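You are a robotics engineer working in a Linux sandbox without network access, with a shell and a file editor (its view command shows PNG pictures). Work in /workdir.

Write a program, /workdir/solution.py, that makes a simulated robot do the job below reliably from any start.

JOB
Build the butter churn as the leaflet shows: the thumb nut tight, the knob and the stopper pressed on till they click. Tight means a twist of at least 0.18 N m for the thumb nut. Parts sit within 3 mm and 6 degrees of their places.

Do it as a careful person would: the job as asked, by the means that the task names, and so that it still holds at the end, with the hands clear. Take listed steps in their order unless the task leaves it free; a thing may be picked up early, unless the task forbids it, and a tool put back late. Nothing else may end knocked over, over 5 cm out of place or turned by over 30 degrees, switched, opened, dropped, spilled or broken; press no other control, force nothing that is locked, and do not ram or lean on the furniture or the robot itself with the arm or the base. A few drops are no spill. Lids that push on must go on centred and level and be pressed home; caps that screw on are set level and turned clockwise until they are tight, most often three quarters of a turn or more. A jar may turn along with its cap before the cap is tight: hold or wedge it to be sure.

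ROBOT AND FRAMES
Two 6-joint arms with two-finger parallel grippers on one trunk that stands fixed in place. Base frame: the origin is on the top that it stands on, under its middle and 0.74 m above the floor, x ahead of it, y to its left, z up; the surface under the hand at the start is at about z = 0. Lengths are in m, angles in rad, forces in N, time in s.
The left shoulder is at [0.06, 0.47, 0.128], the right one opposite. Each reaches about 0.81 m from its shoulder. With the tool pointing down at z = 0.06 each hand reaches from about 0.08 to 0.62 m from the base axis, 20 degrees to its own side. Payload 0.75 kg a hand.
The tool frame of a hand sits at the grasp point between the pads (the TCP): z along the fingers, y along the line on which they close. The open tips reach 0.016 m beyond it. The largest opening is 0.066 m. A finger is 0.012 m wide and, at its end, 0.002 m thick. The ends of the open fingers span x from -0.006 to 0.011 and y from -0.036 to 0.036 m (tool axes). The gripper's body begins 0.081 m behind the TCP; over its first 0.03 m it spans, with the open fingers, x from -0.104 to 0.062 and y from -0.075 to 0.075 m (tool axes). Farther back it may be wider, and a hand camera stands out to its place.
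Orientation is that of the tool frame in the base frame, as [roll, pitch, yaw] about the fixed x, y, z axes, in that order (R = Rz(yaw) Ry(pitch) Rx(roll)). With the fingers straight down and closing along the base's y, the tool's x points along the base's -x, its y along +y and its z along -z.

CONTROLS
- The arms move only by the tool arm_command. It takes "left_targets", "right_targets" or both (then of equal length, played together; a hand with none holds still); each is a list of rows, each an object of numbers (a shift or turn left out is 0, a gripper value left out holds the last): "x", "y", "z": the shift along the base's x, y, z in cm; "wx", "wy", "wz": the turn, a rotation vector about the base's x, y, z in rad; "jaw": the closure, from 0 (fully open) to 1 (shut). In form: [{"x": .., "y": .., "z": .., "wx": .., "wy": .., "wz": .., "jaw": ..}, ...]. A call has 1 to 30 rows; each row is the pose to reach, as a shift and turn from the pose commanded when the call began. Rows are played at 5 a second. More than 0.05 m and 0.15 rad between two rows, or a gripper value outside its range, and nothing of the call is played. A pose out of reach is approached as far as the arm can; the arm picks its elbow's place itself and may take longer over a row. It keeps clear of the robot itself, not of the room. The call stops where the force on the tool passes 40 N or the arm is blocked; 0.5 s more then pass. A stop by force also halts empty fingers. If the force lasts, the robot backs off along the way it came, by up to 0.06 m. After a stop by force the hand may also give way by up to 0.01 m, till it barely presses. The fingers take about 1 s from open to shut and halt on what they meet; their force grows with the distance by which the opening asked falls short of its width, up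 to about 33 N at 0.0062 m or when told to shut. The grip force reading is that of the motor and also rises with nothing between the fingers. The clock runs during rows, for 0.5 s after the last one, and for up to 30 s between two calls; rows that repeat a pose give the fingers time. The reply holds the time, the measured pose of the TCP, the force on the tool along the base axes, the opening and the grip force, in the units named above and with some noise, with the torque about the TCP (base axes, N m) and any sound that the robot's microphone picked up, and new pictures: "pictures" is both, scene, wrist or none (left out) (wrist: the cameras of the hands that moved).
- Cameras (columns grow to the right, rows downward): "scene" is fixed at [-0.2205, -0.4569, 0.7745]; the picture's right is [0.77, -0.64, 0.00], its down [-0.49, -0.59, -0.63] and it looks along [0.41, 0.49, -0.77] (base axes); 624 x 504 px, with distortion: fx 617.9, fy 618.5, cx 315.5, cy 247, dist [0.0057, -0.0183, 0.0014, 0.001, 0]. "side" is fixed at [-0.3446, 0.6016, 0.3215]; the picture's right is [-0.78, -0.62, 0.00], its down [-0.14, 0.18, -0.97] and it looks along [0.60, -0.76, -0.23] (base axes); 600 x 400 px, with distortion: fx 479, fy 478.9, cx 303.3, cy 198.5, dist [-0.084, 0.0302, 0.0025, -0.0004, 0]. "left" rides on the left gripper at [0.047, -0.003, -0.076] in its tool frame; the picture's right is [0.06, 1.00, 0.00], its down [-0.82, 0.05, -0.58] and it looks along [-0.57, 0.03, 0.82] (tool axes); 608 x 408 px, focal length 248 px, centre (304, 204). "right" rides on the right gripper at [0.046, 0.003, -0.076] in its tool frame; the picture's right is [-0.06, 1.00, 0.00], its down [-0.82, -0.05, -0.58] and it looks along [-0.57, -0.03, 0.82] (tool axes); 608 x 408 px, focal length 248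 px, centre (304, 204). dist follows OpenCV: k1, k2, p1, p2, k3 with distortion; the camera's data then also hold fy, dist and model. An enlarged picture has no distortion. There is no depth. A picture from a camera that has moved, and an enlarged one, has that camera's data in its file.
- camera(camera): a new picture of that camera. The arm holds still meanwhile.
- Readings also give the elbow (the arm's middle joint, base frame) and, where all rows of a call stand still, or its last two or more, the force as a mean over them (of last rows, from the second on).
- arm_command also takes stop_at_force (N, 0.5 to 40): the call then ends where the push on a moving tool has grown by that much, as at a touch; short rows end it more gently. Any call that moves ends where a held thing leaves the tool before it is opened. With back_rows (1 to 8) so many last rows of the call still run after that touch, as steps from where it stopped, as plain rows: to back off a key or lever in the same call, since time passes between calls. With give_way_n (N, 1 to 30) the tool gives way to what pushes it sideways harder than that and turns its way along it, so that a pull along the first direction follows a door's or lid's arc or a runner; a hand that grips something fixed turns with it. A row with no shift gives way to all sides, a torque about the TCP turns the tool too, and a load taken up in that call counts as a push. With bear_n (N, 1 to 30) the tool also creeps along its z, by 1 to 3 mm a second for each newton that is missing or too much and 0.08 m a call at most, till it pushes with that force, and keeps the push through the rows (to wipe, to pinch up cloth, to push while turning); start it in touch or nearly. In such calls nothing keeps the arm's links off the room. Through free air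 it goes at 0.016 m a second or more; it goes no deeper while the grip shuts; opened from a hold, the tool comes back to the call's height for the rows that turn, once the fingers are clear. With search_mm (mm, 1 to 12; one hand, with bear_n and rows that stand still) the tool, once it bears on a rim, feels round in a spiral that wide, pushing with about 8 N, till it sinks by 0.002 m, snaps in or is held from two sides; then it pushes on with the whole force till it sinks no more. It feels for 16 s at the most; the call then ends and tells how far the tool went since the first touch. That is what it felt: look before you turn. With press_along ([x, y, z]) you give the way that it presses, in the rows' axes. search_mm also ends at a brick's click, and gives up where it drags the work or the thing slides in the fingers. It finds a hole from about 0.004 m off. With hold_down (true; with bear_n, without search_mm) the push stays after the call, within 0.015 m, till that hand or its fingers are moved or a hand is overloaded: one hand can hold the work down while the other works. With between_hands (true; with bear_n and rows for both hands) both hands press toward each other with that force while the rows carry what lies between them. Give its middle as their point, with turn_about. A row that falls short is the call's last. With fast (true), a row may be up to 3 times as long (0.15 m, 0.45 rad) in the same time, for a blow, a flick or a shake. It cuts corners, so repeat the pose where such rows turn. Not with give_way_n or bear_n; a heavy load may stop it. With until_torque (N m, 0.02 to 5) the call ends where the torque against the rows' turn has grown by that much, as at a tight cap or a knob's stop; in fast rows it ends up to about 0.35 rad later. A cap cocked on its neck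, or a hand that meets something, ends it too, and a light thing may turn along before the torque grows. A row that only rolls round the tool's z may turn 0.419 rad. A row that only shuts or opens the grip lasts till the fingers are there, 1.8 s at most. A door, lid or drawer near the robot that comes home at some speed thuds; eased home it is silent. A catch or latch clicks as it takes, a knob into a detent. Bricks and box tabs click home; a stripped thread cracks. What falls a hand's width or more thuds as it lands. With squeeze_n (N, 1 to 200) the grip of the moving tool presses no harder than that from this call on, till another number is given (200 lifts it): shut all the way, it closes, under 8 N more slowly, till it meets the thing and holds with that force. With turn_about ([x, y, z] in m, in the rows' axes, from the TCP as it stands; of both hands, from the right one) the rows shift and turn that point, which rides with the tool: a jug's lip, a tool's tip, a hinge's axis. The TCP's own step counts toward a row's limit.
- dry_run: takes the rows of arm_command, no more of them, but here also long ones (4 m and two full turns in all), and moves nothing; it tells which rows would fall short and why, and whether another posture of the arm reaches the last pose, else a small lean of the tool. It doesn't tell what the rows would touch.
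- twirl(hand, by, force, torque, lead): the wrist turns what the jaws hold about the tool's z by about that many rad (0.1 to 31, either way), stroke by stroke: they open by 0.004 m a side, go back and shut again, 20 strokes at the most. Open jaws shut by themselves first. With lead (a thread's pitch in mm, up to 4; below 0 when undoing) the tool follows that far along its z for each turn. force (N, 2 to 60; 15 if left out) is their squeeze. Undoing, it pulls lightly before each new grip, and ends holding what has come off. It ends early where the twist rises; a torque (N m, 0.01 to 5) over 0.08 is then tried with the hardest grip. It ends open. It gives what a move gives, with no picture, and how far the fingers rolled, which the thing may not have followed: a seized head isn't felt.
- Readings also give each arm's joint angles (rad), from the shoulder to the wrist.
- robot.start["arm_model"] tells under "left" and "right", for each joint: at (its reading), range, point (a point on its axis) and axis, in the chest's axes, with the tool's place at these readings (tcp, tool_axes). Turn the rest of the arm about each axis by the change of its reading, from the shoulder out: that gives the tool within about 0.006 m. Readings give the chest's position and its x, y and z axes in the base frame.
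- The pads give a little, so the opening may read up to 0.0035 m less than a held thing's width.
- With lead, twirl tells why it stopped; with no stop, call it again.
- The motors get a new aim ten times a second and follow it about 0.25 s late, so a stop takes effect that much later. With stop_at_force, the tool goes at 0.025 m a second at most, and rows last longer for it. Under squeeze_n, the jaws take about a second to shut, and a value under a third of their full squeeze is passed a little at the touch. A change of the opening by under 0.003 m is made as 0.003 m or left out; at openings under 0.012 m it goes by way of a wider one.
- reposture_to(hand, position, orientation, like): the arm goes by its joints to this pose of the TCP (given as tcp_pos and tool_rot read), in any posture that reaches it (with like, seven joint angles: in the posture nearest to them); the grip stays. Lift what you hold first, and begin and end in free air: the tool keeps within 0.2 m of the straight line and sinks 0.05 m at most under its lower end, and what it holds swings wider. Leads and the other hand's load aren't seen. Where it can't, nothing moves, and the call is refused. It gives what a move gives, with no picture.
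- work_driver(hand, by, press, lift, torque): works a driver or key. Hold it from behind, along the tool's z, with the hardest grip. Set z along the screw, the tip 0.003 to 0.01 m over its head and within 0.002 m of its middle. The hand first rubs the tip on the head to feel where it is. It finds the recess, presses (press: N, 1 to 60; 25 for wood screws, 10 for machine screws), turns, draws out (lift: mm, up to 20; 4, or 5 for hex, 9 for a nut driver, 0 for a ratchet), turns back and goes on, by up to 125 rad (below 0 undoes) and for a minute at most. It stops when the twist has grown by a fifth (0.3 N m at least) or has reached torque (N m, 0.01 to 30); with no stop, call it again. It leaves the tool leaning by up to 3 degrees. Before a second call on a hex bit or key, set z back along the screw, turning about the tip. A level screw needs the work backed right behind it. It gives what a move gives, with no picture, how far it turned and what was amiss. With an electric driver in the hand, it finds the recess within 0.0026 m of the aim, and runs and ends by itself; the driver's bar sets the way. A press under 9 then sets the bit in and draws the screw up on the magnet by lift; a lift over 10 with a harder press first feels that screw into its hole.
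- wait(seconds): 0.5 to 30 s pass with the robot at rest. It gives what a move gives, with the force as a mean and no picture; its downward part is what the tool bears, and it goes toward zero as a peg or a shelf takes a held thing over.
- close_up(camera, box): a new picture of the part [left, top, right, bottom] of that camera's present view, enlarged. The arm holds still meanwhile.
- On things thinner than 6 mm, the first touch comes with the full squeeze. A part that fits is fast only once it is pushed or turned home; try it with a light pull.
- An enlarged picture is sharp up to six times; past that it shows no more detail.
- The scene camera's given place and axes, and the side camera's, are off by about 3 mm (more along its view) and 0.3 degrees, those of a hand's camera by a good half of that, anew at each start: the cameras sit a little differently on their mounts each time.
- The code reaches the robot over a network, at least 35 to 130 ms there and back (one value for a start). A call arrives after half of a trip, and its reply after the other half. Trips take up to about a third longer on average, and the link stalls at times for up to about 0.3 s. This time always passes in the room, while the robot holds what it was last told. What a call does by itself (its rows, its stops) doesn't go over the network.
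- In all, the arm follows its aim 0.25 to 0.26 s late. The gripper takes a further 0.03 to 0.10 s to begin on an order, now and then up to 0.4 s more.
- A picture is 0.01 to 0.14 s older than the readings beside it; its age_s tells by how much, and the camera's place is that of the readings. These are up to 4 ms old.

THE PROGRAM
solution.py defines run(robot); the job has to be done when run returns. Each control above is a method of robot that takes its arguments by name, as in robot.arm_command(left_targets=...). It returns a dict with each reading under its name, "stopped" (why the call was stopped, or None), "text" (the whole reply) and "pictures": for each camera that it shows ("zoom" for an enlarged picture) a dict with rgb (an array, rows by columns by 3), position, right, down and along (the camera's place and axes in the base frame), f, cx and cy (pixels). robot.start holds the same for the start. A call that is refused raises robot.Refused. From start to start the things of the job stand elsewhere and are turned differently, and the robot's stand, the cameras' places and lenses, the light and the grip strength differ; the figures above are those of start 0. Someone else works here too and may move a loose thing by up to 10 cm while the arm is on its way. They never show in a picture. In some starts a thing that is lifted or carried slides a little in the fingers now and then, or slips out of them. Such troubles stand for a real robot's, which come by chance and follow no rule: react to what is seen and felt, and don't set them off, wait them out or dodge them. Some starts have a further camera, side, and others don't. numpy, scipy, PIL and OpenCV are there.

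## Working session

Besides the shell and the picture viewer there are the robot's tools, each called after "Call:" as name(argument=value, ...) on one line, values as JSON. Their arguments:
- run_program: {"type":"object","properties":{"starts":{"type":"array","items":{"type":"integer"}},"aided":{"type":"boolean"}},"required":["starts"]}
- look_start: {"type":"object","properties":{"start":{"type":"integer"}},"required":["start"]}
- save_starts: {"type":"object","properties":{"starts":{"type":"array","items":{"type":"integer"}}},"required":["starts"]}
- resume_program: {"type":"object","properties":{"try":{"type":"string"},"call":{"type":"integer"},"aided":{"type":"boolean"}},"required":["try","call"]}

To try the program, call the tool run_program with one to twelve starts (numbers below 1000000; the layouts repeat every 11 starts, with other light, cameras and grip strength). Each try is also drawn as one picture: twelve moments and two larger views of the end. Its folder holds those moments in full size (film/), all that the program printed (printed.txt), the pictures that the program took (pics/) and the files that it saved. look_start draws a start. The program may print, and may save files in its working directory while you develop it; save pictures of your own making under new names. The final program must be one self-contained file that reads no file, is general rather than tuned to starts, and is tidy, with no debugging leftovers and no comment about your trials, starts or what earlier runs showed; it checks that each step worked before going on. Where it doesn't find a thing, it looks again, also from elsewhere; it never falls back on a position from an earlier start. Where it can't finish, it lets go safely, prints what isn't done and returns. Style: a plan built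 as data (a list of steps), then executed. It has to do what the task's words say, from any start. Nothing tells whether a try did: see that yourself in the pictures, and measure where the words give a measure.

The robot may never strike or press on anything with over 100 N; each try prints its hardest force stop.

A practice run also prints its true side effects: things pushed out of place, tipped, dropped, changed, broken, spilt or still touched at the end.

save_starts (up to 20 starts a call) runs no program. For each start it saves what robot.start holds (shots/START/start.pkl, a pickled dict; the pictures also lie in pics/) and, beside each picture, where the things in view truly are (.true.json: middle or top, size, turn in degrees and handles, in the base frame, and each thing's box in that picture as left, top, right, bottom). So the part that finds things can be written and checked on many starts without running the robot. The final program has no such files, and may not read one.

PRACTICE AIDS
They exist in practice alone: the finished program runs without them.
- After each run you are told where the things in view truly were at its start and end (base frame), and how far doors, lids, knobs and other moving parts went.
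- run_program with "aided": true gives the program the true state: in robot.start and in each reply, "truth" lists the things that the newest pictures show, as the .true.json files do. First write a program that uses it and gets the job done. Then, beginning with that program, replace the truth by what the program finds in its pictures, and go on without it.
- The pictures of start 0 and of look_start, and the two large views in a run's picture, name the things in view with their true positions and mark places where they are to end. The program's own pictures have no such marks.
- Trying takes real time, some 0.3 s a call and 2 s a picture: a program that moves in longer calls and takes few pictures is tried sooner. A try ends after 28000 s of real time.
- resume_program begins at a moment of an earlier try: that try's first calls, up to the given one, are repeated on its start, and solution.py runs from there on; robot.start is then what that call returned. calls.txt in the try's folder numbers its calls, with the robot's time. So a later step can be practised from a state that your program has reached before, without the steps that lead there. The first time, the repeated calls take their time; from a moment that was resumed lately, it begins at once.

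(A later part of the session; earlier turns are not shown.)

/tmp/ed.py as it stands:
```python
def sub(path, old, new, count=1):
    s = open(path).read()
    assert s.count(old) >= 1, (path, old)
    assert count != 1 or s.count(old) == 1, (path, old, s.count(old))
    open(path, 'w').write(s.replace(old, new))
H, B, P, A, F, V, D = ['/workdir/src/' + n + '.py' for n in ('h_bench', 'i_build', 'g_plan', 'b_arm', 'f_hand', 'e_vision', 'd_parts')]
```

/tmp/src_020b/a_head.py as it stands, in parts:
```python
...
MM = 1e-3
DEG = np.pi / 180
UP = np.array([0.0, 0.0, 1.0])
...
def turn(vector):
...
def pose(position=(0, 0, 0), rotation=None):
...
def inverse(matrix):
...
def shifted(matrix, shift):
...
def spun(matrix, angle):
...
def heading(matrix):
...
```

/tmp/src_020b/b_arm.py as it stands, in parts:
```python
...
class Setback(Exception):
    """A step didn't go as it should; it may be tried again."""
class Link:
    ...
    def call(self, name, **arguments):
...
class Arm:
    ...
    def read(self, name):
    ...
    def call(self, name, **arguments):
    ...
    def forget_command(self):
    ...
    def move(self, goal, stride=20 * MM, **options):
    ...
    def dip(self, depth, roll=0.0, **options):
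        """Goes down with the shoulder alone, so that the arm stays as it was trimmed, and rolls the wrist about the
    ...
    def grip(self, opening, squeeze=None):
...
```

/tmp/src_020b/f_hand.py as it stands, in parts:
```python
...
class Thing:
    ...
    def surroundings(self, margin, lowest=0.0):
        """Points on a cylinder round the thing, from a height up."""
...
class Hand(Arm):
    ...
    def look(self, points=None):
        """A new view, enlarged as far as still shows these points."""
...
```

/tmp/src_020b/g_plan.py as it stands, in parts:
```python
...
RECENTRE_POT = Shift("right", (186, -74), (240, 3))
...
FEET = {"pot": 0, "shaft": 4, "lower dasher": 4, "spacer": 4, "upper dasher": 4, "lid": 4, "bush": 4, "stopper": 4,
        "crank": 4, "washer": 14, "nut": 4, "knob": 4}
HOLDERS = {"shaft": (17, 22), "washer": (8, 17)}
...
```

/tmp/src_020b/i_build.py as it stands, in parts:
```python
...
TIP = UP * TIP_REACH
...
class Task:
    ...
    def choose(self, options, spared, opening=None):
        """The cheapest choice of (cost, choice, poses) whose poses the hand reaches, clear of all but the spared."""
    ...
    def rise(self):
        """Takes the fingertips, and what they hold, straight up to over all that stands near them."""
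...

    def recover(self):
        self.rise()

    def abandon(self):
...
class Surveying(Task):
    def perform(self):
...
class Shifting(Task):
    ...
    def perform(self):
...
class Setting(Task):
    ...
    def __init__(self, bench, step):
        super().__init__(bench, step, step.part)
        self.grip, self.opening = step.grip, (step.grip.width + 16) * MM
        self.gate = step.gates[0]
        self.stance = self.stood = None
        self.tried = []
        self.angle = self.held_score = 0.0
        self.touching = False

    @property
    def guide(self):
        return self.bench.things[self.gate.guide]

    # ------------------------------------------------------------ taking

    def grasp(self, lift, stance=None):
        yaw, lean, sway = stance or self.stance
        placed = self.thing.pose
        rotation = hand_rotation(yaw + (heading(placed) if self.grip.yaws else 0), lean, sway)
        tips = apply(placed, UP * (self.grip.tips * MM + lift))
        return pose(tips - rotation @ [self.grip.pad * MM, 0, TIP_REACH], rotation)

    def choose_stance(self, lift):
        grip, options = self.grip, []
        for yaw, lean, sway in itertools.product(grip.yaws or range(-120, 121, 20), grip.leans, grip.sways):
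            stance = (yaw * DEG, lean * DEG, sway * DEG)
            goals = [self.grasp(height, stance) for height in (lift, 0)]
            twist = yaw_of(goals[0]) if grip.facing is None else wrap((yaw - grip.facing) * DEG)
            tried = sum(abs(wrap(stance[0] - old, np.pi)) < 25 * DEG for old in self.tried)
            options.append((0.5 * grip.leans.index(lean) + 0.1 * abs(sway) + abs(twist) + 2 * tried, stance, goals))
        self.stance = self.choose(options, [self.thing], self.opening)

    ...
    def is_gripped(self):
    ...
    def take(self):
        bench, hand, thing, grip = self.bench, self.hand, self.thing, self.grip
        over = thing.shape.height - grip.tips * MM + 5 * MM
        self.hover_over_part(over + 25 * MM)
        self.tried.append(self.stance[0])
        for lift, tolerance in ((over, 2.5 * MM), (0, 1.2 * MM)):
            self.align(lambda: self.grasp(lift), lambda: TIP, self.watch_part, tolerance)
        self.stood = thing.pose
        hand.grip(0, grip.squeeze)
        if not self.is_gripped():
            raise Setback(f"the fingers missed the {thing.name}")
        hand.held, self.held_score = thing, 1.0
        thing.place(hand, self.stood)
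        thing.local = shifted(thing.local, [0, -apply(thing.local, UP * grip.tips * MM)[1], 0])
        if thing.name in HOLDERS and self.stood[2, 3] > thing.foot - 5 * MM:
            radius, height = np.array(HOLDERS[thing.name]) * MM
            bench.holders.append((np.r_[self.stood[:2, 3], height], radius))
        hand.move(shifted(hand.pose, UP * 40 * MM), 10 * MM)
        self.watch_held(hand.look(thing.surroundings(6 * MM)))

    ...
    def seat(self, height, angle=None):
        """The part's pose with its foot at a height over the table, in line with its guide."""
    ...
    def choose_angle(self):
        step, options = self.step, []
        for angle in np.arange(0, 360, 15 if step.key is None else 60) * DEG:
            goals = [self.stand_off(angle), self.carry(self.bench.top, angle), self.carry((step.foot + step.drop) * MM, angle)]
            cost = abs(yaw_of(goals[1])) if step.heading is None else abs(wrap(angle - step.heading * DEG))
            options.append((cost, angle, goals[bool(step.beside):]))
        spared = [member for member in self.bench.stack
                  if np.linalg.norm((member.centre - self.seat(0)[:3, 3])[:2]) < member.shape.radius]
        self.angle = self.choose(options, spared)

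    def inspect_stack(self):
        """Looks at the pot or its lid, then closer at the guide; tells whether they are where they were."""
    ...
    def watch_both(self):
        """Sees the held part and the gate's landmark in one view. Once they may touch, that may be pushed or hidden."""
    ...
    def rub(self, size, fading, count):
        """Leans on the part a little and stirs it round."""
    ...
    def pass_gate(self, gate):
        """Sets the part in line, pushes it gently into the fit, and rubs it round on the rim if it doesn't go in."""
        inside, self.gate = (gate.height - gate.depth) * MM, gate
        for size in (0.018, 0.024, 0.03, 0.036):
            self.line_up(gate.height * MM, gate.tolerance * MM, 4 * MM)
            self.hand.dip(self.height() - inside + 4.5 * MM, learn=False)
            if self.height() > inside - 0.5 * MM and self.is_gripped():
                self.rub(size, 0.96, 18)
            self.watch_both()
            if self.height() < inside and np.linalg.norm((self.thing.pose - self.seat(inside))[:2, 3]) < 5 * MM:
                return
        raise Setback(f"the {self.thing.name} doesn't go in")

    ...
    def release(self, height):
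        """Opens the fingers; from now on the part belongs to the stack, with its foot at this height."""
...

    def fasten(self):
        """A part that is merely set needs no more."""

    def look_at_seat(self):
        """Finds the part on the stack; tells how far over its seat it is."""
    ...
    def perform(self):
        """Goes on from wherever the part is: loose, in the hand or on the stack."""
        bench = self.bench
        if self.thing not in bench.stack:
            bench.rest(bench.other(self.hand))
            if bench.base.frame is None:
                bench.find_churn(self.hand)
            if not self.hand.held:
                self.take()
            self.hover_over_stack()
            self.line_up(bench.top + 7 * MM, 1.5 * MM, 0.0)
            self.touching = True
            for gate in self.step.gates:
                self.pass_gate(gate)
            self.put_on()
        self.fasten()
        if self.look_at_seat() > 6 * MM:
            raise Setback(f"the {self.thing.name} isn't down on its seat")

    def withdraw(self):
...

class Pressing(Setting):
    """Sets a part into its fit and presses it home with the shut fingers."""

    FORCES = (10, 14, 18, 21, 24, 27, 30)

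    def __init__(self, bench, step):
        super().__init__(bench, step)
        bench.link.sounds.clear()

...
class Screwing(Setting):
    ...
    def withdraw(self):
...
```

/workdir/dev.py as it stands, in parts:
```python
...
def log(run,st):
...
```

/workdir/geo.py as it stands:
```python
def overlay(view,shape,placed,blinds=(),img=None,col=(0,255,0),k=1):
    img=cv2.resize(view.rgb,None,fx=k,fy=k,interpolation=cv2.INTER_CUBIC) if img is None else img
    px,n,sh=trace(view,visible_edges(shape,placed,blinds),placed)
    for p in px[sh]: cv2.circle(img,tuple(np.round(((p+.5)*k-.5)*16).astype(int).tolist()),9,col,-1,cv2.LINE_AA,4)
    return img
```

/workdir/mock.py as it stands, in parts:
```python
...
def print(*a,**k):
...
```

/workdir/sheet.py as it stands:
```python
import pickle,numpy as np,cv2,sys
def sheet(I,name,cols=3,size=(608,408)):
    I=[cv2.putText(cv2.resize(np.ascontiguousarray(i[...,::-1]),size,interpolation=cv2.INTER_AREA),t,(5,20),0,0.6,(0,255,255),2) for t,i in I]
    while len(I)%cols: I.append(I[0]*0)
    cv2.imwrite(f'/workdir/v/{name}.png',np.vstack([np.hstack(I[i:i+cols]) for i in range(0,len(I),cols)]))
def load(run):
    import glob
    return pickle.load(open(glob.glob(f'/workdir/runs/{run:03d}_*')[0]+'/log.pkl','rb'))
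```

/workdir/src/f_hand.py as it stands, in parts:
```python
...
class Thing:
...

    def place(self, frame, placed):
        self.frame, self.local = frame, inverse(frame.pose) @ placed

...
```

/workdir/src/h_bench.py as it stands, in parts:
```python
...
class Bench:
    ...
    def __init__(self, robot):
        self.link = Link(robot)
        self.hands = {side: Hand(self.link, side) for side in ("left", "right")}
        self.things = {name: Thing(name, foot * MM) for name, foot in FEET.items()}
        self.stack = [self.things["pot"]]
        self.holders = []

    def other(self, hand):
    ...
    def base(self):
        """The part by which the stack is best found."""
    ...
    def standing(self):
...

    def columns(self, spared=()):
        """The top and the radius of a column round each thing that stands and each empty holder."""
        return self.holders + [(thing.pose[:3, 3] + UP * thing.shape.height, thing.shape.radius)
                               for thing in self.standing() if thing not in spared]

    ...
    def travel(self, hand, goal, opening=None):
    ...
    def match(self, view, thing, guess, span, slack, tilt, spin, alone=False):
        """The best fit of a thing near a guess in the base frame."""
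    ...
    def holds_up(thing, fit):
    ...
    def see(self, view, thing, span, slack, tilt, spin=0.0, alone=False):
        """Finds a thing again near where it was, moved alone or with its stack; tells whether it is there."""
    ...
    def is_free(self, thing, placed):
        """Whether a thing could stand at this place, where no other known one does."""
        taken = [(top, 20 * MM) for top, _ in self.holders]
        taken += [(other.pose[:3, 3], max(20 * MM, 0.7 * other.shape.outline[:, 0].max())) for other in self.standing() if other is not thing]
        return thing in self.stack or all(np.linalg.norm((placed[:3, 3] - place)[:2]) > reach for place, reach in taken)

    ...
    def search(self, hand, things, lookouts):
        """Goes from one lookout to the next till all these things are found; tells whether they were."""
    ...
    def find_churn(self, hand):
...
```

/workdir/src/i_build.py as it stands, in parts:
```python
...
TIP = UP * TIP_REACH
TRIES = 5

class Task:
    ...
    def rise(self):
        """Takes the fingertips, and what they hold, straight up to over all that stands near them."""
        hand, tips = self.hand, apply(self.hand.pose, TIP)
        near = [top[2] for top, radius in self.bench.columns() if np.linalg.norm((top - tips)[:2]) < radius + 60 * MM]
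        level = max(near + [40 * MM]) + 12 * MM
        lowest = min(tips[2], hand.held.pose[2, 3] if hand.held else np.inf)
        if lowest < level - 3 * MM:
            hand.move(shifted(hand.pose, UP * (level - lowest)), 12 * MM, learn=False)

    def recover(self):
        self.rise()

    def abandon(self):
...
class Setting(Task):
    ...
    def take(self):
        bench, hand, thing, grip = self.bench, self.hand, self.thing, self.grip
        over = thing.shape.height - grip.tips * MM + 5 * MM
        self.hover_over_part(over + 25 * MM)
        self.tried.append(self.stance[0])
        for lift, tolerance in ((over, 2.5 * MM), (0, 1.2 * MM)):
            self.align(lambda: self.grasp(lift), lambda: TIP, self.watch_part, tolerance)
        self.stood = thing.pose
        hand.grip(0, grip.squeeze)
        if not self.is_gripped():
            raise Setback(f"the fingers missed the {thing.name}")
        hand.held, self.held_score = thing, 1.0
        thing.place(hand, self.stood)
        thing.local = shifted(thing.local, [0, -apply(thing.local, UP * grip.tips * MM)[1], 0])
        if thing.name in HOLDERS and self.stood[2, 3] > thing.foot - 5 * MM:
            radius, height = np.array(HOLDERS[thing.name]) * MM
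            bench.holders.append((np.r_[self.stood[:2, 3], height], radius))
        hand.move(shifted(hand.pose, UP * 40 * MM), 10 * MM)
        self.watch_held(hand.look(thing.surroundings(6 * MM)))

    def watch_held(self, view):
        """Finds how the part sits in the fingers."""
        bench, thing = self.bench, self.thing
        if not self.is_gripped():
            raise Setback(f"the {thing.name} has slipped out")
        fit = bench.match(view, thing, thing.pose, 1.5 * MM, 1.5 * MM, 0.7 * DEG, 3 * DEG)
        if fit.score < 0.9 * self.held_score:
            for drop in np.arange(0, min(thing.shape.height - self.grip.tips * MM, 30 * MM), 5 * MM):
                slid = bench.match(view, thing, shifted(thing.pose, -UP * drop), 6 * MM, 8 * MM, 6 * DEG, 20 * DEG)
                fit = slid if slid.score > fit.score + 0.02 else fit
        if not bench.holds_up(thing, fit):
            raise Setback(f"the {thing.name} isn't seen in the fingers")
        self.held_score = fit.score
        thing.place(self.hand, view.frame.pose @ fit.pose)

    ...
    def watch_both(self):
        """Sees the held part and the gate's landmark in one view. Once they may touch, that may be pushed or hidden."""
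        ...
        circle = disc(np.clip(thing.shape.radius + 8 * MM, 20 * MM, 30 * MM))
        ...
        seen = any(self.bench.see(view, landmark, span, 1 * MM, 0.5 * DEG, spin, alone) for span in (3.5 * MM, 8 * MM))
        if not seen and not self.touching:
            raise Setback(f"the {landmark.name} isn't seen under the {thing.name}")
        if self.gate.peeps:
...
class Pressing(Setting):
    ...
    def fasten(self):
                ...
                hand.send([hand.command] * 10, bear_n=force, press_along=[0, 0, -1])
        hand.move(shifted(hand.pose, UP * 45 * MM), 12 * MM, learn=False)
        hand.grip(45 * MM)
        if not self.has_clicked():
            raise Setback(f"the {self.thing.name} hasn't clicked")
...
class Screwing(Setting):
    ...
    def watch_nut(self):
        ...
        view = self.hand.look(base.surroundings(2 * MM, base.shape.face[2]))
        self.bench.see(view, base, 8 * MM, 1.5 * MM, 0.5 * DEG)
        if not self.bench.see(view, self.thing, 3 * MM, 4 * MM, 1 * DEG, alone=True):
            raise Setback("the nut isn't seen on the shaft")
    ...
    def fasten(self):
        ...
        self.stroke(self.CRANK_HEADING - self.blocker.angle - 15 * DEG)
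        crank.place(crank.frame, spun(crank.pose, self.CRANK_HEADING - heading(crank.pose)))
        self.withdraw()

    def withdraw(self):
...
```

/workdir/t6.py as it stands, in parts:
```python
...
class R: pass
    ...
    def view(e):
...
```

```bash
cd /workdir && cp -r src /tmp/src_021 && python3 - <<'EOF'
exec(open('/tmp/ed.py').read())
# holders
sub(H, "        self.holders = []\n", "        self.holders = {}\n")
sub(H, """        return self.holders + [(thing.pose[:3, 3] + UP * thing.shape.height, thing.shape.radius)
                               for thing in self.standing() if thing not in spared]""",
"""        return [*self.holders.values(), *((thing.pose[:3, 3] + UP * thing.shape.height, thing.shape.radius)
                                          for thing in self.standing() if thing not in spared)]""")
sub(H, "for top, _ in self.holders]", "for name, (top, _) in self.holders.items() if name != thing.name]")
sub(B, """        if thing.name in HOLDERS and self.stood[2, 3] > thing.foot - 5 * MM:
            radius, height = np.array(HOLDERS[thing.name]) * MM
            bench.holders.append((np.r_[self.stood[:2, 3], height], radius))
        hand.move(shifted(hand.pose, UP * 40 * MM), 10 * MM)
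        self.watch_held(hand.look(thing.surroundings(6 * MM)))
""", """        hand.move(shifted(hand.pose, UP * 40 * MM), 10 * MM)
        self.watch_held(hand.look(thing.surroundings(6 * MM)))
        if thing.name in HOLDERS:
            radius, height = np.array(HOLDERS[thing.name]) * MM
            bench.holders.setdefault(thing.name, (np.r_[self.stood[:2, 3], height], radius))
""")
# held part
sub(B, """        if fit.score < 0.9 * self.held_score:
            for drop in np.arange(0, min(thing.shape.height - self.grip.tips * MM, 30 * MM), 5 * MM):
                slid = bench.match(view, thing, shifted(thing.pose, -UP * drop), 6 * MM, 8 * MM, 6 * DEG, 20 * DEG)
                fit = slid if slid.score > fit.score + 0.02 else fit
        if not bench.holds_up(thing, fit):
""", """        if fit.score < 0.9 * self.held_score:
            for guess, margin in self.slips():
                slipped = bench.match(view, thing, guess, 6 * MM, 8 * MM, 6 * DEG, 20 * DEG)
                fit = slipped if slipped.score > fit.score + margin else fit
        if not bench.holds_up(thing, fit) and fit.score < 0.75 * self.held_score:
""")
sub(B, '''    def watch_held(self, view):
''', '''    def slips(self):
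        """The poses to which the part may have slid or tipped in the fingers, and how much better each has to fit."""
        thing, pads = self.thing, self.hand.pose @ pose(0.75 * TIP)
        for drop in np.arange(0, min(thing.shape.height - self.grip.tips * MM, 30 * MM), 5 * MM):
            yield shifted(thing.pose, -UP * drop), 0.02
        for axis in np.array([(1, 0, 0), (-1, 0, 0), (0, 1, 0), (0, -1, 0)]):
            yield pads @ pose(rotation=turn(axis * 10 * DEG)) @ inverse(pads) @ thing.pose, 0.05

    def watch_held(self, view):
''')
sub(B, """        if not seen and not self.touching:
""", """        if not (seen or self.touching or self.bench.see(view, self.bench.base, 8 * MM, 1 * MM, 0.5 * DEG)):
""")
sub(B, """            hand.move(shifted(hand.pose, UP * (level - lowest)), 12 * MM, learn=False)
""", """            try:
                hand.move(shifted(hand.pose, UP * (level - lowest)), 12 * MM, learn=False)
            except Setback:
                hand.dip(lowest - level, learn=False)
""")
sub(B, """        hand.move(shifted(hand.pose, UP * 45 * MM), 12 * MM, learn=False)
        hand.grip(45 * MM)
""", """        hand.dip(-45 * MM, learn=False)
        hand.forget_command()
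        self.rise()
        hand.grip(45 * MM)
""")
sub(B, """        self.bench.see(view, base, 8 * MM, 1.5 * MM, 0.5 * DEG)
""", """        any(self.bench.see(view, base, span, 1.5 * MM, 0.5 * DEG) for span in (8 * MM, 25 * MM))
""")
EOF
grep -n "def see" -A12 src/h_bench.py | head -5; cat mock.py | head -70
```

```text
113:    def see(self, view, thing, span, slack, tilt, spin=0.0, alone=False):
114-        """Finds a thing again near where it was, moved alone or with its stack; tells whether it is there."""
115-        fit = self.match(view, thing, thing.pose, span, slack, tilt, spin, alone)
116-        if not self.holds_up(thing, fit):
117-            return False
import sys,glob,pickle,json,time,traceback
for f in sorted(glob.glob('src/*.py')): exec(compile(open(f).read(),f,'exec'))
np.set_printoptions(suppress=True,linewidth=200,precision=3)
NAMES={'churn pot':'pot','churn shaft':'shaft','wooden dasher':'dasher','blue spacer':'spacer','churn lid':'lid','white bush':'bush','red crank':'crank','steel washer':'washer','green stopper':'stopper','thumb nut':'nut','black knob':'knob'}
def true_pose(t):
    n=NAMES[t['name']]; T=pose([*t['centre'][:2],t['foot_top_z'][0]],turn(UP*t['yaw']*DEG))
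    if n=='crank': T=T@pose([-0.027,0,0])
    if n in('dasher','shaft'): T=T@pose(rotation=turn(UP*30*DEG))
    return T
class Mock:
    class Refused(Exception): pass
    def __init__(s,st):
        s.start=pickle.load(open(f'shots/{st}/start.pkl','rb')); s.r=dict(s.start); s.W=[]; s.held={}; s.n=0
        for f in glob.glob(f'shots/{st}/pics/*.true.json'):
            d=json.load(open(f))
            for t in (d if isinstance(d,list) else d['things']):
                if t['name'] in NAMES and not any(np.allclose(true_pose(t),w[1],atol=.003) for w in s.W): s.W.append([NAMES[t['name']],true_pose(t)])
        s.ch={k:Chain(s.start,k) for k in('left','right')}; s.q={k:np.array(s.start[k+'_joint angles'])[JOINTS] for k in s.ch}
        s.m={k:inverse(s.ch[k].forward(s.q[k]))@View(s.start['pictures'][k]).given for k in s.ch}
    def reply(s): return dict(s.r,stopped=None,text='',heard='snap',pictures={})
    def arm_command(s,left_targets=None,right_targets=None,**kw):
        s.n+=1
        for k,rows in(('left',left_targets),('right',right_targets)):
            if not rows: continue
            assert len(rows)<=30; O=s.ch[k].forward(s.q[k]); P=O
            for r in rows:
                T=pose(O[:3,3]+np.array([r['x'],r['y'],r['z']])/100,turn([r['wx'],r['wy'],r['wz']])@O[:3,:3])
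                if np.linalg.norm(T[:3,3]-P[:3,3])>.05 or np.linalg.norm(turn_vector(T[:3,:3]@P[:3,:3].T))>.15: raise s.Refused('long row')
                P=T; s.q[k]=s.ch[k].solve(T,s.q[k]); s.r['clock']+=.2
                if k in s.held: s.held[k][0][1]=T@s.held[k][1]
            if 'jaw' in r:
                if r['jaw']==1:
                    w=min(s.W,key=lambda w:np.linalg.norm(apply(w[1],SHAPES[w[0]].face)-T[:3,3]))
                    g=[p.grip for p in PLAN if isinstance(p,Step) and p.part.endswith(w[0])]
                    if g and w[1][2,3]<.016 and np.linalg.norm(w[1][:2,3]-T[:2,3])<.02: s.held[k]=(w,inverse(T)@w[1]); s.r[k+'_grip_width']=g[0].width*MM
                    else:
                        s.r[k+'_grip_width']=0.0
                        if w[0]=='pot': s.held[k]=(w,inverse(T)@w[1]); print('drag yaw',round(yaw_of(T)/DEG),end=' ')
                else:
                    s.r[k+'_grip_width']=(1-r['jaw'])*WIDEST
                    if k in s.held:
                        w=s.held.pop(k)[0]; w[1]=w[1] if w[0]=='pot' else TASK.seat(TASK.step.foot*MM)
            s.r[k+'_tcp_pos']=T[:3,3]; s.r[k+'_tool_rot']=Rotation.from_matrix(T[:3,:3]).as_euler('xyz'); s.r[k+'_joint angles']=np.insert(s.q[k],2,0)
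        s.r['clock']+=.5; return s.reply()
    def dry_run(s,**kw): return dict(text='every row is in reach')
    def twirl(s,**kw): s.r['tw']=1; return s.reply()
    def wait(s,**kw): return s.reply()
    def camera(s,camera,box=None):
        if camera=='scene': return {}
        s.pics+=1; C=s.ch[camera].forward(s.q[camera])@s.m[camera]
        if box: assert 0<=box[0]<box[2]<=608 and 0<=box[1]<box[3]<=408,box
        p=dict(s.start['pictures'][camera],position=C[:3,3],right=C[:3,0],down=C[:3,1],along=C[:3,2]); p['rgb']=p['rgb'][::8,::8]
        return dict(pictures={camera:p,'zoom':p},text='')
    close_up=camera; pics=0
def locate(view,shape,guess,span,*a,**k):
    cam=view.frame.pose; out=[Fit(inverse(cam)@T,.8,200,1) for n,T in M.W if SHAPES[n] is shape]
    out=[f for f in out if np.linalg.norm(apply(f.pose,shape.face)-apply(guess,shape.face))<span*1.4+.004]
    return out
HALF_DEADBAND*=1e-3
Arm.learn_band=lambda *a:None
_p=Setting.perform
def perf(s):
    global TASK; TASK=s
    try: _p(s)
    except Setback as e: print('SETBACK',e,end='|'); raise
    if 1: print(f'{s.thing.name[:7]} {s.g0/DEG:.0f}/{s.stance[1]/DEG:.0f}/{s.stance[2]/DEG:.0f}>{yaw_of(s.hand.pose)/DEG:.0f}'+(f' h{heading(s.thing.pose)/DEG:.0f}' if s.thing.name in('lid','crank') else ''),end='|')
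Setting.perform=perf
_st=Screwing.stroke
def stk(s,a):
    Setting.is_gripped,old=lambda s:True,Setting.is_gripped
```

```bash
cd /workdir && python3 - <<'EOF'
exec(open('/tmp/ed.py').read())
sub(F, '''    def place(self, frame, placed):
''', '''    @property
    def is_level(self):
        """Whether the rim of its foot, as last seen, is all at one height."""
        outline = self.shape.outline
        return np.linalg.norm((self.frame.pose @ self.local)[:2, 2]) * outline[outline[:, 1] == 0, 0].max() < 2.4 * MM

    def place(self, frame, placed):
''')
sub(H, '''    def columns(self, spared=()):
''', '''    def under(self, point):
        """The parts of the stack that lie under and round a point on it."""
        return [member for member in self.stack
                if point[2] > 60 * MM and np.linalg.norm((member.centre - point)[:2]) < member.shape.radius]

    def columns(self, spared=()):
''')
sub(B, """        spared = [member for member in self.bench.stack
                  if np.linalg.norm((member.centre - self.seat(0)[:3, 3])[:2]) < member.shape.radius]
        self.angle = self.choose(options, spared)
""", """        self.angle = self.choose(options, self.bench.under(self.seat(self.bench.top)[:3, 3]))
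""")
sub(B, "self.stance = self.choose(options, [self.thing], self.opening)", "self.stance = self.choose(options, [self.thing] + self.bench.under(self.thing.centre), self.opening)")
sub(B, """        self.stood = thing.pose
        hand.grip(0, grip.squeeze)
""", """        stood, on_stack = thing.pose, bench.under(thing.centre)
        self.home = self.home if on_stack else stood
        hand.grip(0, grip.squeeze)
""")
sub(B, "        thing.place(hand, self.stood)\n", "        thing.place(hand, stood)\n")
sub(B, """            bench.holders.setdefault(thing.name, (np.r_[self.stood[:2, 3], height], radius))
""", """            bench.holders.setdefault(thing.name, (np.r_[stood[:2, 3], height], radius))
        if on_stack:
            self.rise()
""")
sub(B, """        self.stance = self.stood = None
        self.tried = []
        self.angle = self.held_score = 0.0
""", """        self.stance = self.home = None
        self.tried = []
        self.angle = self.held_score = self.setbacks = 0
""")
sub(B, """        hand.held, self.held_score = thing, 1.0
""", """        hand.held, self.held_score, self.touching, self.setbacks = thing, 1.0, False, 0
""")
sub(B, """            if self.height() > inside - 0.5 * MM and self.is_gripped():
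                self.rub(size, 0.96, 18)
            self.watch_both()
            if self.height() < inside and np.linalg.norm((self.thing.pose - self.seat(inside))[:2, 3]) < 5 * MM:
                return
""", """            if (attempt or self.height() > inside - 0.5 * MM) and self.is_gripped():
                self.rub(0.018 + 0.006 * attempt, 0.96, 18)
            self.watch_both()
            beside = np.linalg.norm((self.thing.pose - self.seat(inside))[:2, 3])
            if self.height() < inside and beside < 5 * MM and self.thing.is_level:
                return
""")
sub(B, "        for size in (0.018, 0.024, 0.03, 0.036):\n", "        for attempt in range(4):\n")
sub(B, '''    def fasten(self):
        """A part that is merely set needs no more."""

''', '''    def unstack(self):
        """Counts the part as loose again, so that it is taken anew."""
        self.bench.stack.remove(self.thing)
        self.thing.foot = self.thing.pose[2, 3]

    def fasten(self):
        """A part that is merely set only has to be down on its seat."""
        if self.look_at_seat() > 6 * MM or not self.thing.is_level:
            self.unstack()
            raise Setback(f"the {self.thing.name} isn't down on its seat")

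''')
sub(B, """        self.fasten()
        if self.look_at_seat() > 6 * MM:
            raise Setback(f"the {self.thing.name} isn't down on its seat")
""", """        self.fasten()
""")
s=open(B).read()
a=s.index("    def recover(self):\n        bench, hand, thing = self.bench, self.hand, self.thing\n        if hand.held:"); b=s.index("class Pressing")
s=s[:a]+'''    def put_back(self):
        hand, goal = self.hand, self.home @ inverse(self.thing.local)
        self.bench.travel(hand, shifted(goal, UP * 40 * MM))
        hand.move(shifted(goal, UP * MM), 8 * MM)
        hand.grip(self.opening)
        hand.held = None
        self.count_as_lost()
        self.rise()

    def count_as_lost(self):
        self.thing.frame, self.thing.foot = None, FEET[self.thing.name] * MM

    def recover(self):
        """Gets the hand clear. A part that fails again is taken anew, or looked for elsewhere if it isn't on the stack."""
        bench, hand, thing = self.bench, self.hand, self.thing
        self.setbacks += 1
        if hand.held:
            hand.call("wait", seconds=1)
        if hand.held and not self.is_gripped():
            if self.touching:
                self.release(self.step.foot * MM)
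            else:
                hand.held = None
                self.count_as_lost()
        if not hand.held and hand.opening > 2 * MM:
            hand.grip(max(hand.opening, (self.grip.width + 10) * MM))
        self.withdraw()
        if hand.held and self.setbacks > 1 and thing.name not in HOLDERS:
            self.put_back()
        if bench.base.name == "pot" and not bench.under(thing.centre if thing.frame and thing not in bench.stack else 0 * UP):
            Shifting(bench, replace(RECENTRE_POT, hand=bench.other(hand).side if hand.held else "right")).perform()
        if thing in bench.stack:
            bench.find_churn(hand)
            if thing is not bench.base and self.inspect_stack():
                thing.place(self.guide.frame, self.seat(self.height()))

    def abandon(self):
        with suppress(Setback):
            self.recover()
        if self.hand.held:
            self.put_back()


'''+s[b:]
open(B,'w').write(s)
EOF
grep -n "def look_at_seat" -A16 src/i_build.py
```

```text
366:    def look_at_seat(self):
367-        """Finds the part on the stack; tells how far over its seat it is."""
368-        thing = self.thing
369-        self.rise()
370-        view = self.hand.look(thing.surroundings(10 * MM, max(thing.shape.face[2] - 70 * MM, 0)))
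371-        if not self.bench.see(view, thing, 8 * MM, 6 * MM, 3 * DEG, 10 * DEG, alone=True):
372-            raise Setback(f"the {thing.name} isn't seen on the churn")
373-        error = (thing.pose - self.seat(thing.foot))[:3, 3]
374-        if np.linalg.norm(error[:2]) > 8 * MM:
375-            raise Setback(f"the {thing.name} is beside its seat")
376-        return error[2]
377-
378-    def perform(self):
379-        """Goes on from wherever the part is: loose, in the hand or on the stack."""
380-        bench = self.bench
381-        if self.thing not in bench.stack:
382-            bench.rest(bench.other(self.hand))
```

```bash
cd /workdir && python3 - <<'EOF'
exec(open('/tmp/ed.py').read())
sub(B, """        if hand.held and self.setbacks > 1 and thing.name not in HOLDERS:
            self.put_back()
        if bench.base.name == "pot" and not bench.under(thing.centre if thing.frame and thing not in bench.stack else 0 * UP):
            Shifting(bench, replace(RECENTRE_POT, hand=bench.other(hand).side if hand.held else "right")).perform()
""", """        if hand.held and bench.base.name == "pot":
            Shifting(bench, replace(RECENTRE_POT, hand=bench.other(hand).side)).perform()
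        if hand.held and self.setbacks > 1 and thing.name not in HOLDERS:
            self.put_back()
""")
sub(B, """        if not self.bench.see(view, thing, 8 * MM, 6 * MM, 3 * DEG, 10 * DEG, alone=True):
            raise Setback(f"the {thing.name} isn't seen on the churn")
        error = (thing.pose - self.seat(thing.foot))[:3, 3]
        if np.linalg.norm(error[:2]) > 8 * MM:
            raise Setback(f"the {thing.name} is beside its seat")
        return error[2]
""", """        expected = thing.pose
        for lift in (0, 8 * MM, 16 * MM):
            thing.place(view.frame, shifted(expected, UP * lift))
            if self.bench.see(view, thing, 8 * MM, 6 * MM, 3 * DEG, 10 * DEG, alone=True):
                return (thing.pose - self.seat(thing.foot))[:3, 3]
        thing.place(view.frame, expected)
        if self.setbacks > 1:
            self.unstack()
            self.count_as_lost()
        raise Setback(f"the {thing.name} isn't seen on the churn")

    def check_seat(self, leeway):
        \"\"\"A part that is beside its seat, canted or more than the leeway over it has to be taken anew.\"\"\"
        error = self.look_at_seat()
        if np.linalg.norm(error[:2]) > 8 * MM or error[2] > leeway or not self.thing.is_level:
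            self.unstack()
            raise Setback(f"the {self.thing.name} isn't down on its seat")
""")
sub(B, "tells how far over its seat it is.", "tells how far from its seat it is.")
sub(B, """        if self.look_at_seat() > 6 * MM or not self.thing.is_level:
            self.unstack()
            raise Setback(f"the {self.thing.name} isn't down on its seat")

    def look""", """        self.check_seat(6 * MM)

    def look""")
sub(B, """        self.look_at_seat()
        for twist""", """        self.check_seat(14 * MM)
        for twist""")
sub(B, """        self.fasten()

    def withdraw(self):
        self.rise()
""", """        self.fasten()
        self.withdraw()

    def withdraw(self):
        self.rise()
""")
sub(B, """        crank.place(crank.frame, spun(crank.pose, self.CRANK_HEADING - heading(crank.pose)))
        self.withdraw()
""", """        crank.place(crank.frame, spun(crank.pose, self.CRANK_HEADING - heading(crank.pose)))
""")
sub(B, "TRIES = 5", "TRIES = 6")
EOF
grep -h "CHECK" runs/02[01]*/debug.txt | python3 -c "
import sys,re,collections,numpy as np
R=collections.defaultdict(list)
for l in sys.stdin:
    m=re.match(r'CHECK ([a-z ]+) \[(.*)\]',l); R[m[1]].append([float(x) for x in m[2].split()])
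for k,v in R.items():
    v=np.array(v); print(k,len(v),'xy',np.sort(np.hypot(v[:,0],v[:,1]))[-3:].round(1),'z',np.sort(v[:,2])[[0,1,-2,-1]])
"; grep -h -B1 "CHECK" runs/02[01]*/debug.txt | grep -E " s8 " | python3 -c "
import sys,re,collections,numpy as np
R=collections.defaultdict(list)
for l in sys.stdin:
    m=re.search(r'#\d+ ([a-z ]+) s8 ([\d.]+)/.*tilt (\d+)/([\d.]+)',l)
    if m: R[m[1]].append((float(m[2]),float(m[4])))
for k,v in R.items():
    v=np.array(v); print(k,'score',np.sort(v[:,0])[:3],'tilt',np.sort(v[:,1])[-3:])
"
```

```text
shaft 23 xy [0.9 1.2 1.3] z [-1.8 -1.8 -1.2 -0.9]
lower dasher 23 xy [2.1 2.3 2.6] z [-2.1 -2.  -1.2 -0.9]
spacer 23 xy [1.1 1.1 1.5] z [-0.4 -0.3  0.9  1. ]
upper dasher 22 xy [4.4 4.5 6.6] z [-3.1 -2.5 -1.1 -0.3]
lid 22 xy [2.8 3.3 3.6] z [-2.8 -2.6  1.7  3.2]
bush 21 xy [1.5 2.1 2.2] z [0.9 1.  1.8 2. ]
stopper 40 xy [2.8 3.  3.4] z [-0.8 -0.8  1.3  1.6]
crank 20 xy [2.4 2.4 2.5] z [-0.2 -0.1  4.1  5.4]
washer 22 xy [1.7 1.8 2.1] z [-4.5  0.6 10.  10.5]
nut 18 xy [4.9 5.  5. ] z [0.5 0.5 1.3 1.6]
knob 16 xy [2.9 3.1 4. ] z [-3.7 -3.5 -0.3  0.4]
shaft score [0.63 0.63 0.64] tilt [0.4 0.4 0.5]
lower dasher score [0.33 0.35 0.38] tilt [1.5 1.7 2.7]
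spacer score [0.71 0.74 0.74] tilt [1.1 1.3 1.5]
upper dasher score [0.35 0.37 0.38] tilt [1.7 3.3 3.6]
lid score [0.52 0.54 0.54] tilt [0.7 1.2 4.7]
bush score [0.69 0.72 0.72] tilt [0.5 0.7 0.9]
stopper score [0.61 0.66 0.68] tilt [0.5 0.5 0.5]
crank score [0.5  0.5  0.55] tilt [5.2 5.3 5.3]
washer score [0.51 0.52 0.53] tilt [2.9 3.  3.1]
nut score [0.78 0.79 0.79] tilt [1.5 1.5 1.7]
knob score [0.46 0.5  0.53] tilt [2.4 2.6 3.8]
```

```bash
cd /workdir && grep -B1 "CHECK crank" runs/02[01]*/debug.txt | grep -E " s8 " | cut -c6-140; python3 - <<'EOF'
exec(open('/workdir/dev.py').read())
for run,sts in((21,range(300,312)),(20,range(200,212))):
 for st in sts:
  F=[f for f in log(run,st)['fits'] if f['name']=='crank' and f['step']=='crank' and f['args'][0]==8*MM]
  if F: print(st,F[-1]['truth'][0]['centre'][2],end=' | ')
EOF
```

```text
020_start200/debug.txt-     #377 crank s8 0.58/357 d [-0.3 -0.7  1.9] err [ 3 -5  2] tilt 5/1.5 yaw -0
020_start201/debug.txt-     #500 crank s8 0.55/433 d [ 0.2 -1.2  2.4] err [-5  2  2] tilt 6/1.6 yaw 0
020_start202/debug.txt-     #395 crank s8 0.55/438 d [-0.2 -2.3  1.5] err [ 4 -6 -1] tilt 5/4.6 yaw -1
020_start203/debug.txt-     #589 crank s8 0.63/422 d [0.3 0.1 0.9] err [12 -3 -1] tilt 5/4.3 yaw 0
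020_start204/debug.txt-     #450 crank s8 0.57/431 d [ 0.1 -0.8  0.4] err [  9 -10  -2] tilt 5/3.9 yaw -1
020_start205/debug.txt-     #432 crank s8 0.61/366 d [ 0.1 -0.   2.1] err [-13   8   0] tilt 6/3.0 yaw 2
020_start206/debug.txt-     #399 crank s8 0.59/433 d [ 0.1 -0.9  0.9] err [-3  7 -2] tilt 5/4.8 yaw 1
020_start207/debug.txt-     #441 crank s8 0.55/364 d [-0.7 -1.3  1. ] err [ 4  5 -1] tilt 5/4.1 yaw 1
020_start208/debug.txt-     #464 crank s8 0.60/439 d [-0.6 -2.3  1.8] err [ 3 -2 -1] tilt 6/5.0 yaw -0
020_start209/debug.txt-     #451 crank s8 0.62/402 d [ 0.6 -0.9  0.5] err [-2 -2 -1] tilt 6/4.1 yaw 0
020_start210/debug.txt-     #436 crank s8 0.61/418 d [ 0.4 -2.5  1.5] err [-4  5 -2] tilt 5/5.3 yaw 2
020_start211/debug.txt-     #501 crank s8 0.57/416 d [-0.9  1.4  5.4] err [2 0 4] tilt 6/2.8 yaw -0
020_start211/debug.txt-     #511 crank s8 0.56/447 d [-0.5 -0.6 -1.6] err [ 2 -4  3] tilt 6/2.2 yaw -2
021_start300/debug.txt-     #438 crank s8 0.61/424 d [ 1.1 -0.8  1.9] err [-5  2  1] tilt 6/1.6 yaw 1
021_start302/debug.txt-     #402 crank s8 0.50/432 d [-0.2 -1.3 -0.2] err [11 -2 -1] tilt 6/5.2 yaw 0
021_start305/debug.txt-     #430 crank s8 0.50/361 d [ 0.5 -2.3 -0.1] err [-4  7 -2] tilt 6/5.0 yaw 1
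021_start306/debug.txt-     #416 crank s8 0.58/414 d [ 0.6 -1.7  0.8] err [ 5  6 -1] tilt 6/5.3 yaw 1
021_start308/debug.txt-     #438 crank s8 0.63/438 d [ 0.2 -0.9  2.5] err [-1  0  1] tilt 5/1.8 yaw -0
021_start310/debug.txt-     #397 crank s8 0.57/428 d [ 1.4 -1.3  1.4] err [ 3 -3 -1] tilt 5/4.1 yaw -0
021_start311/debug.txt-     #447 crank s8 0.58/418 d [ 0.2 -0.2  2.4] err [-6  3  1] tilt 6/1.3 yaw 0
300 0.155 | 302 0.155 | 305 0.155 | 306 0.155 | 308 0.155 | 310 0.155 | 311 0.155 | 200 0.155 | 201 0.155 | 202 0.155 | 203 0.155 | 204 0.155 | 205 0.155 | 206 0.155 | 207 0.155 | 208 0.155 | 209 0.155 | 210 0.155 | 211 0.155 | 
```

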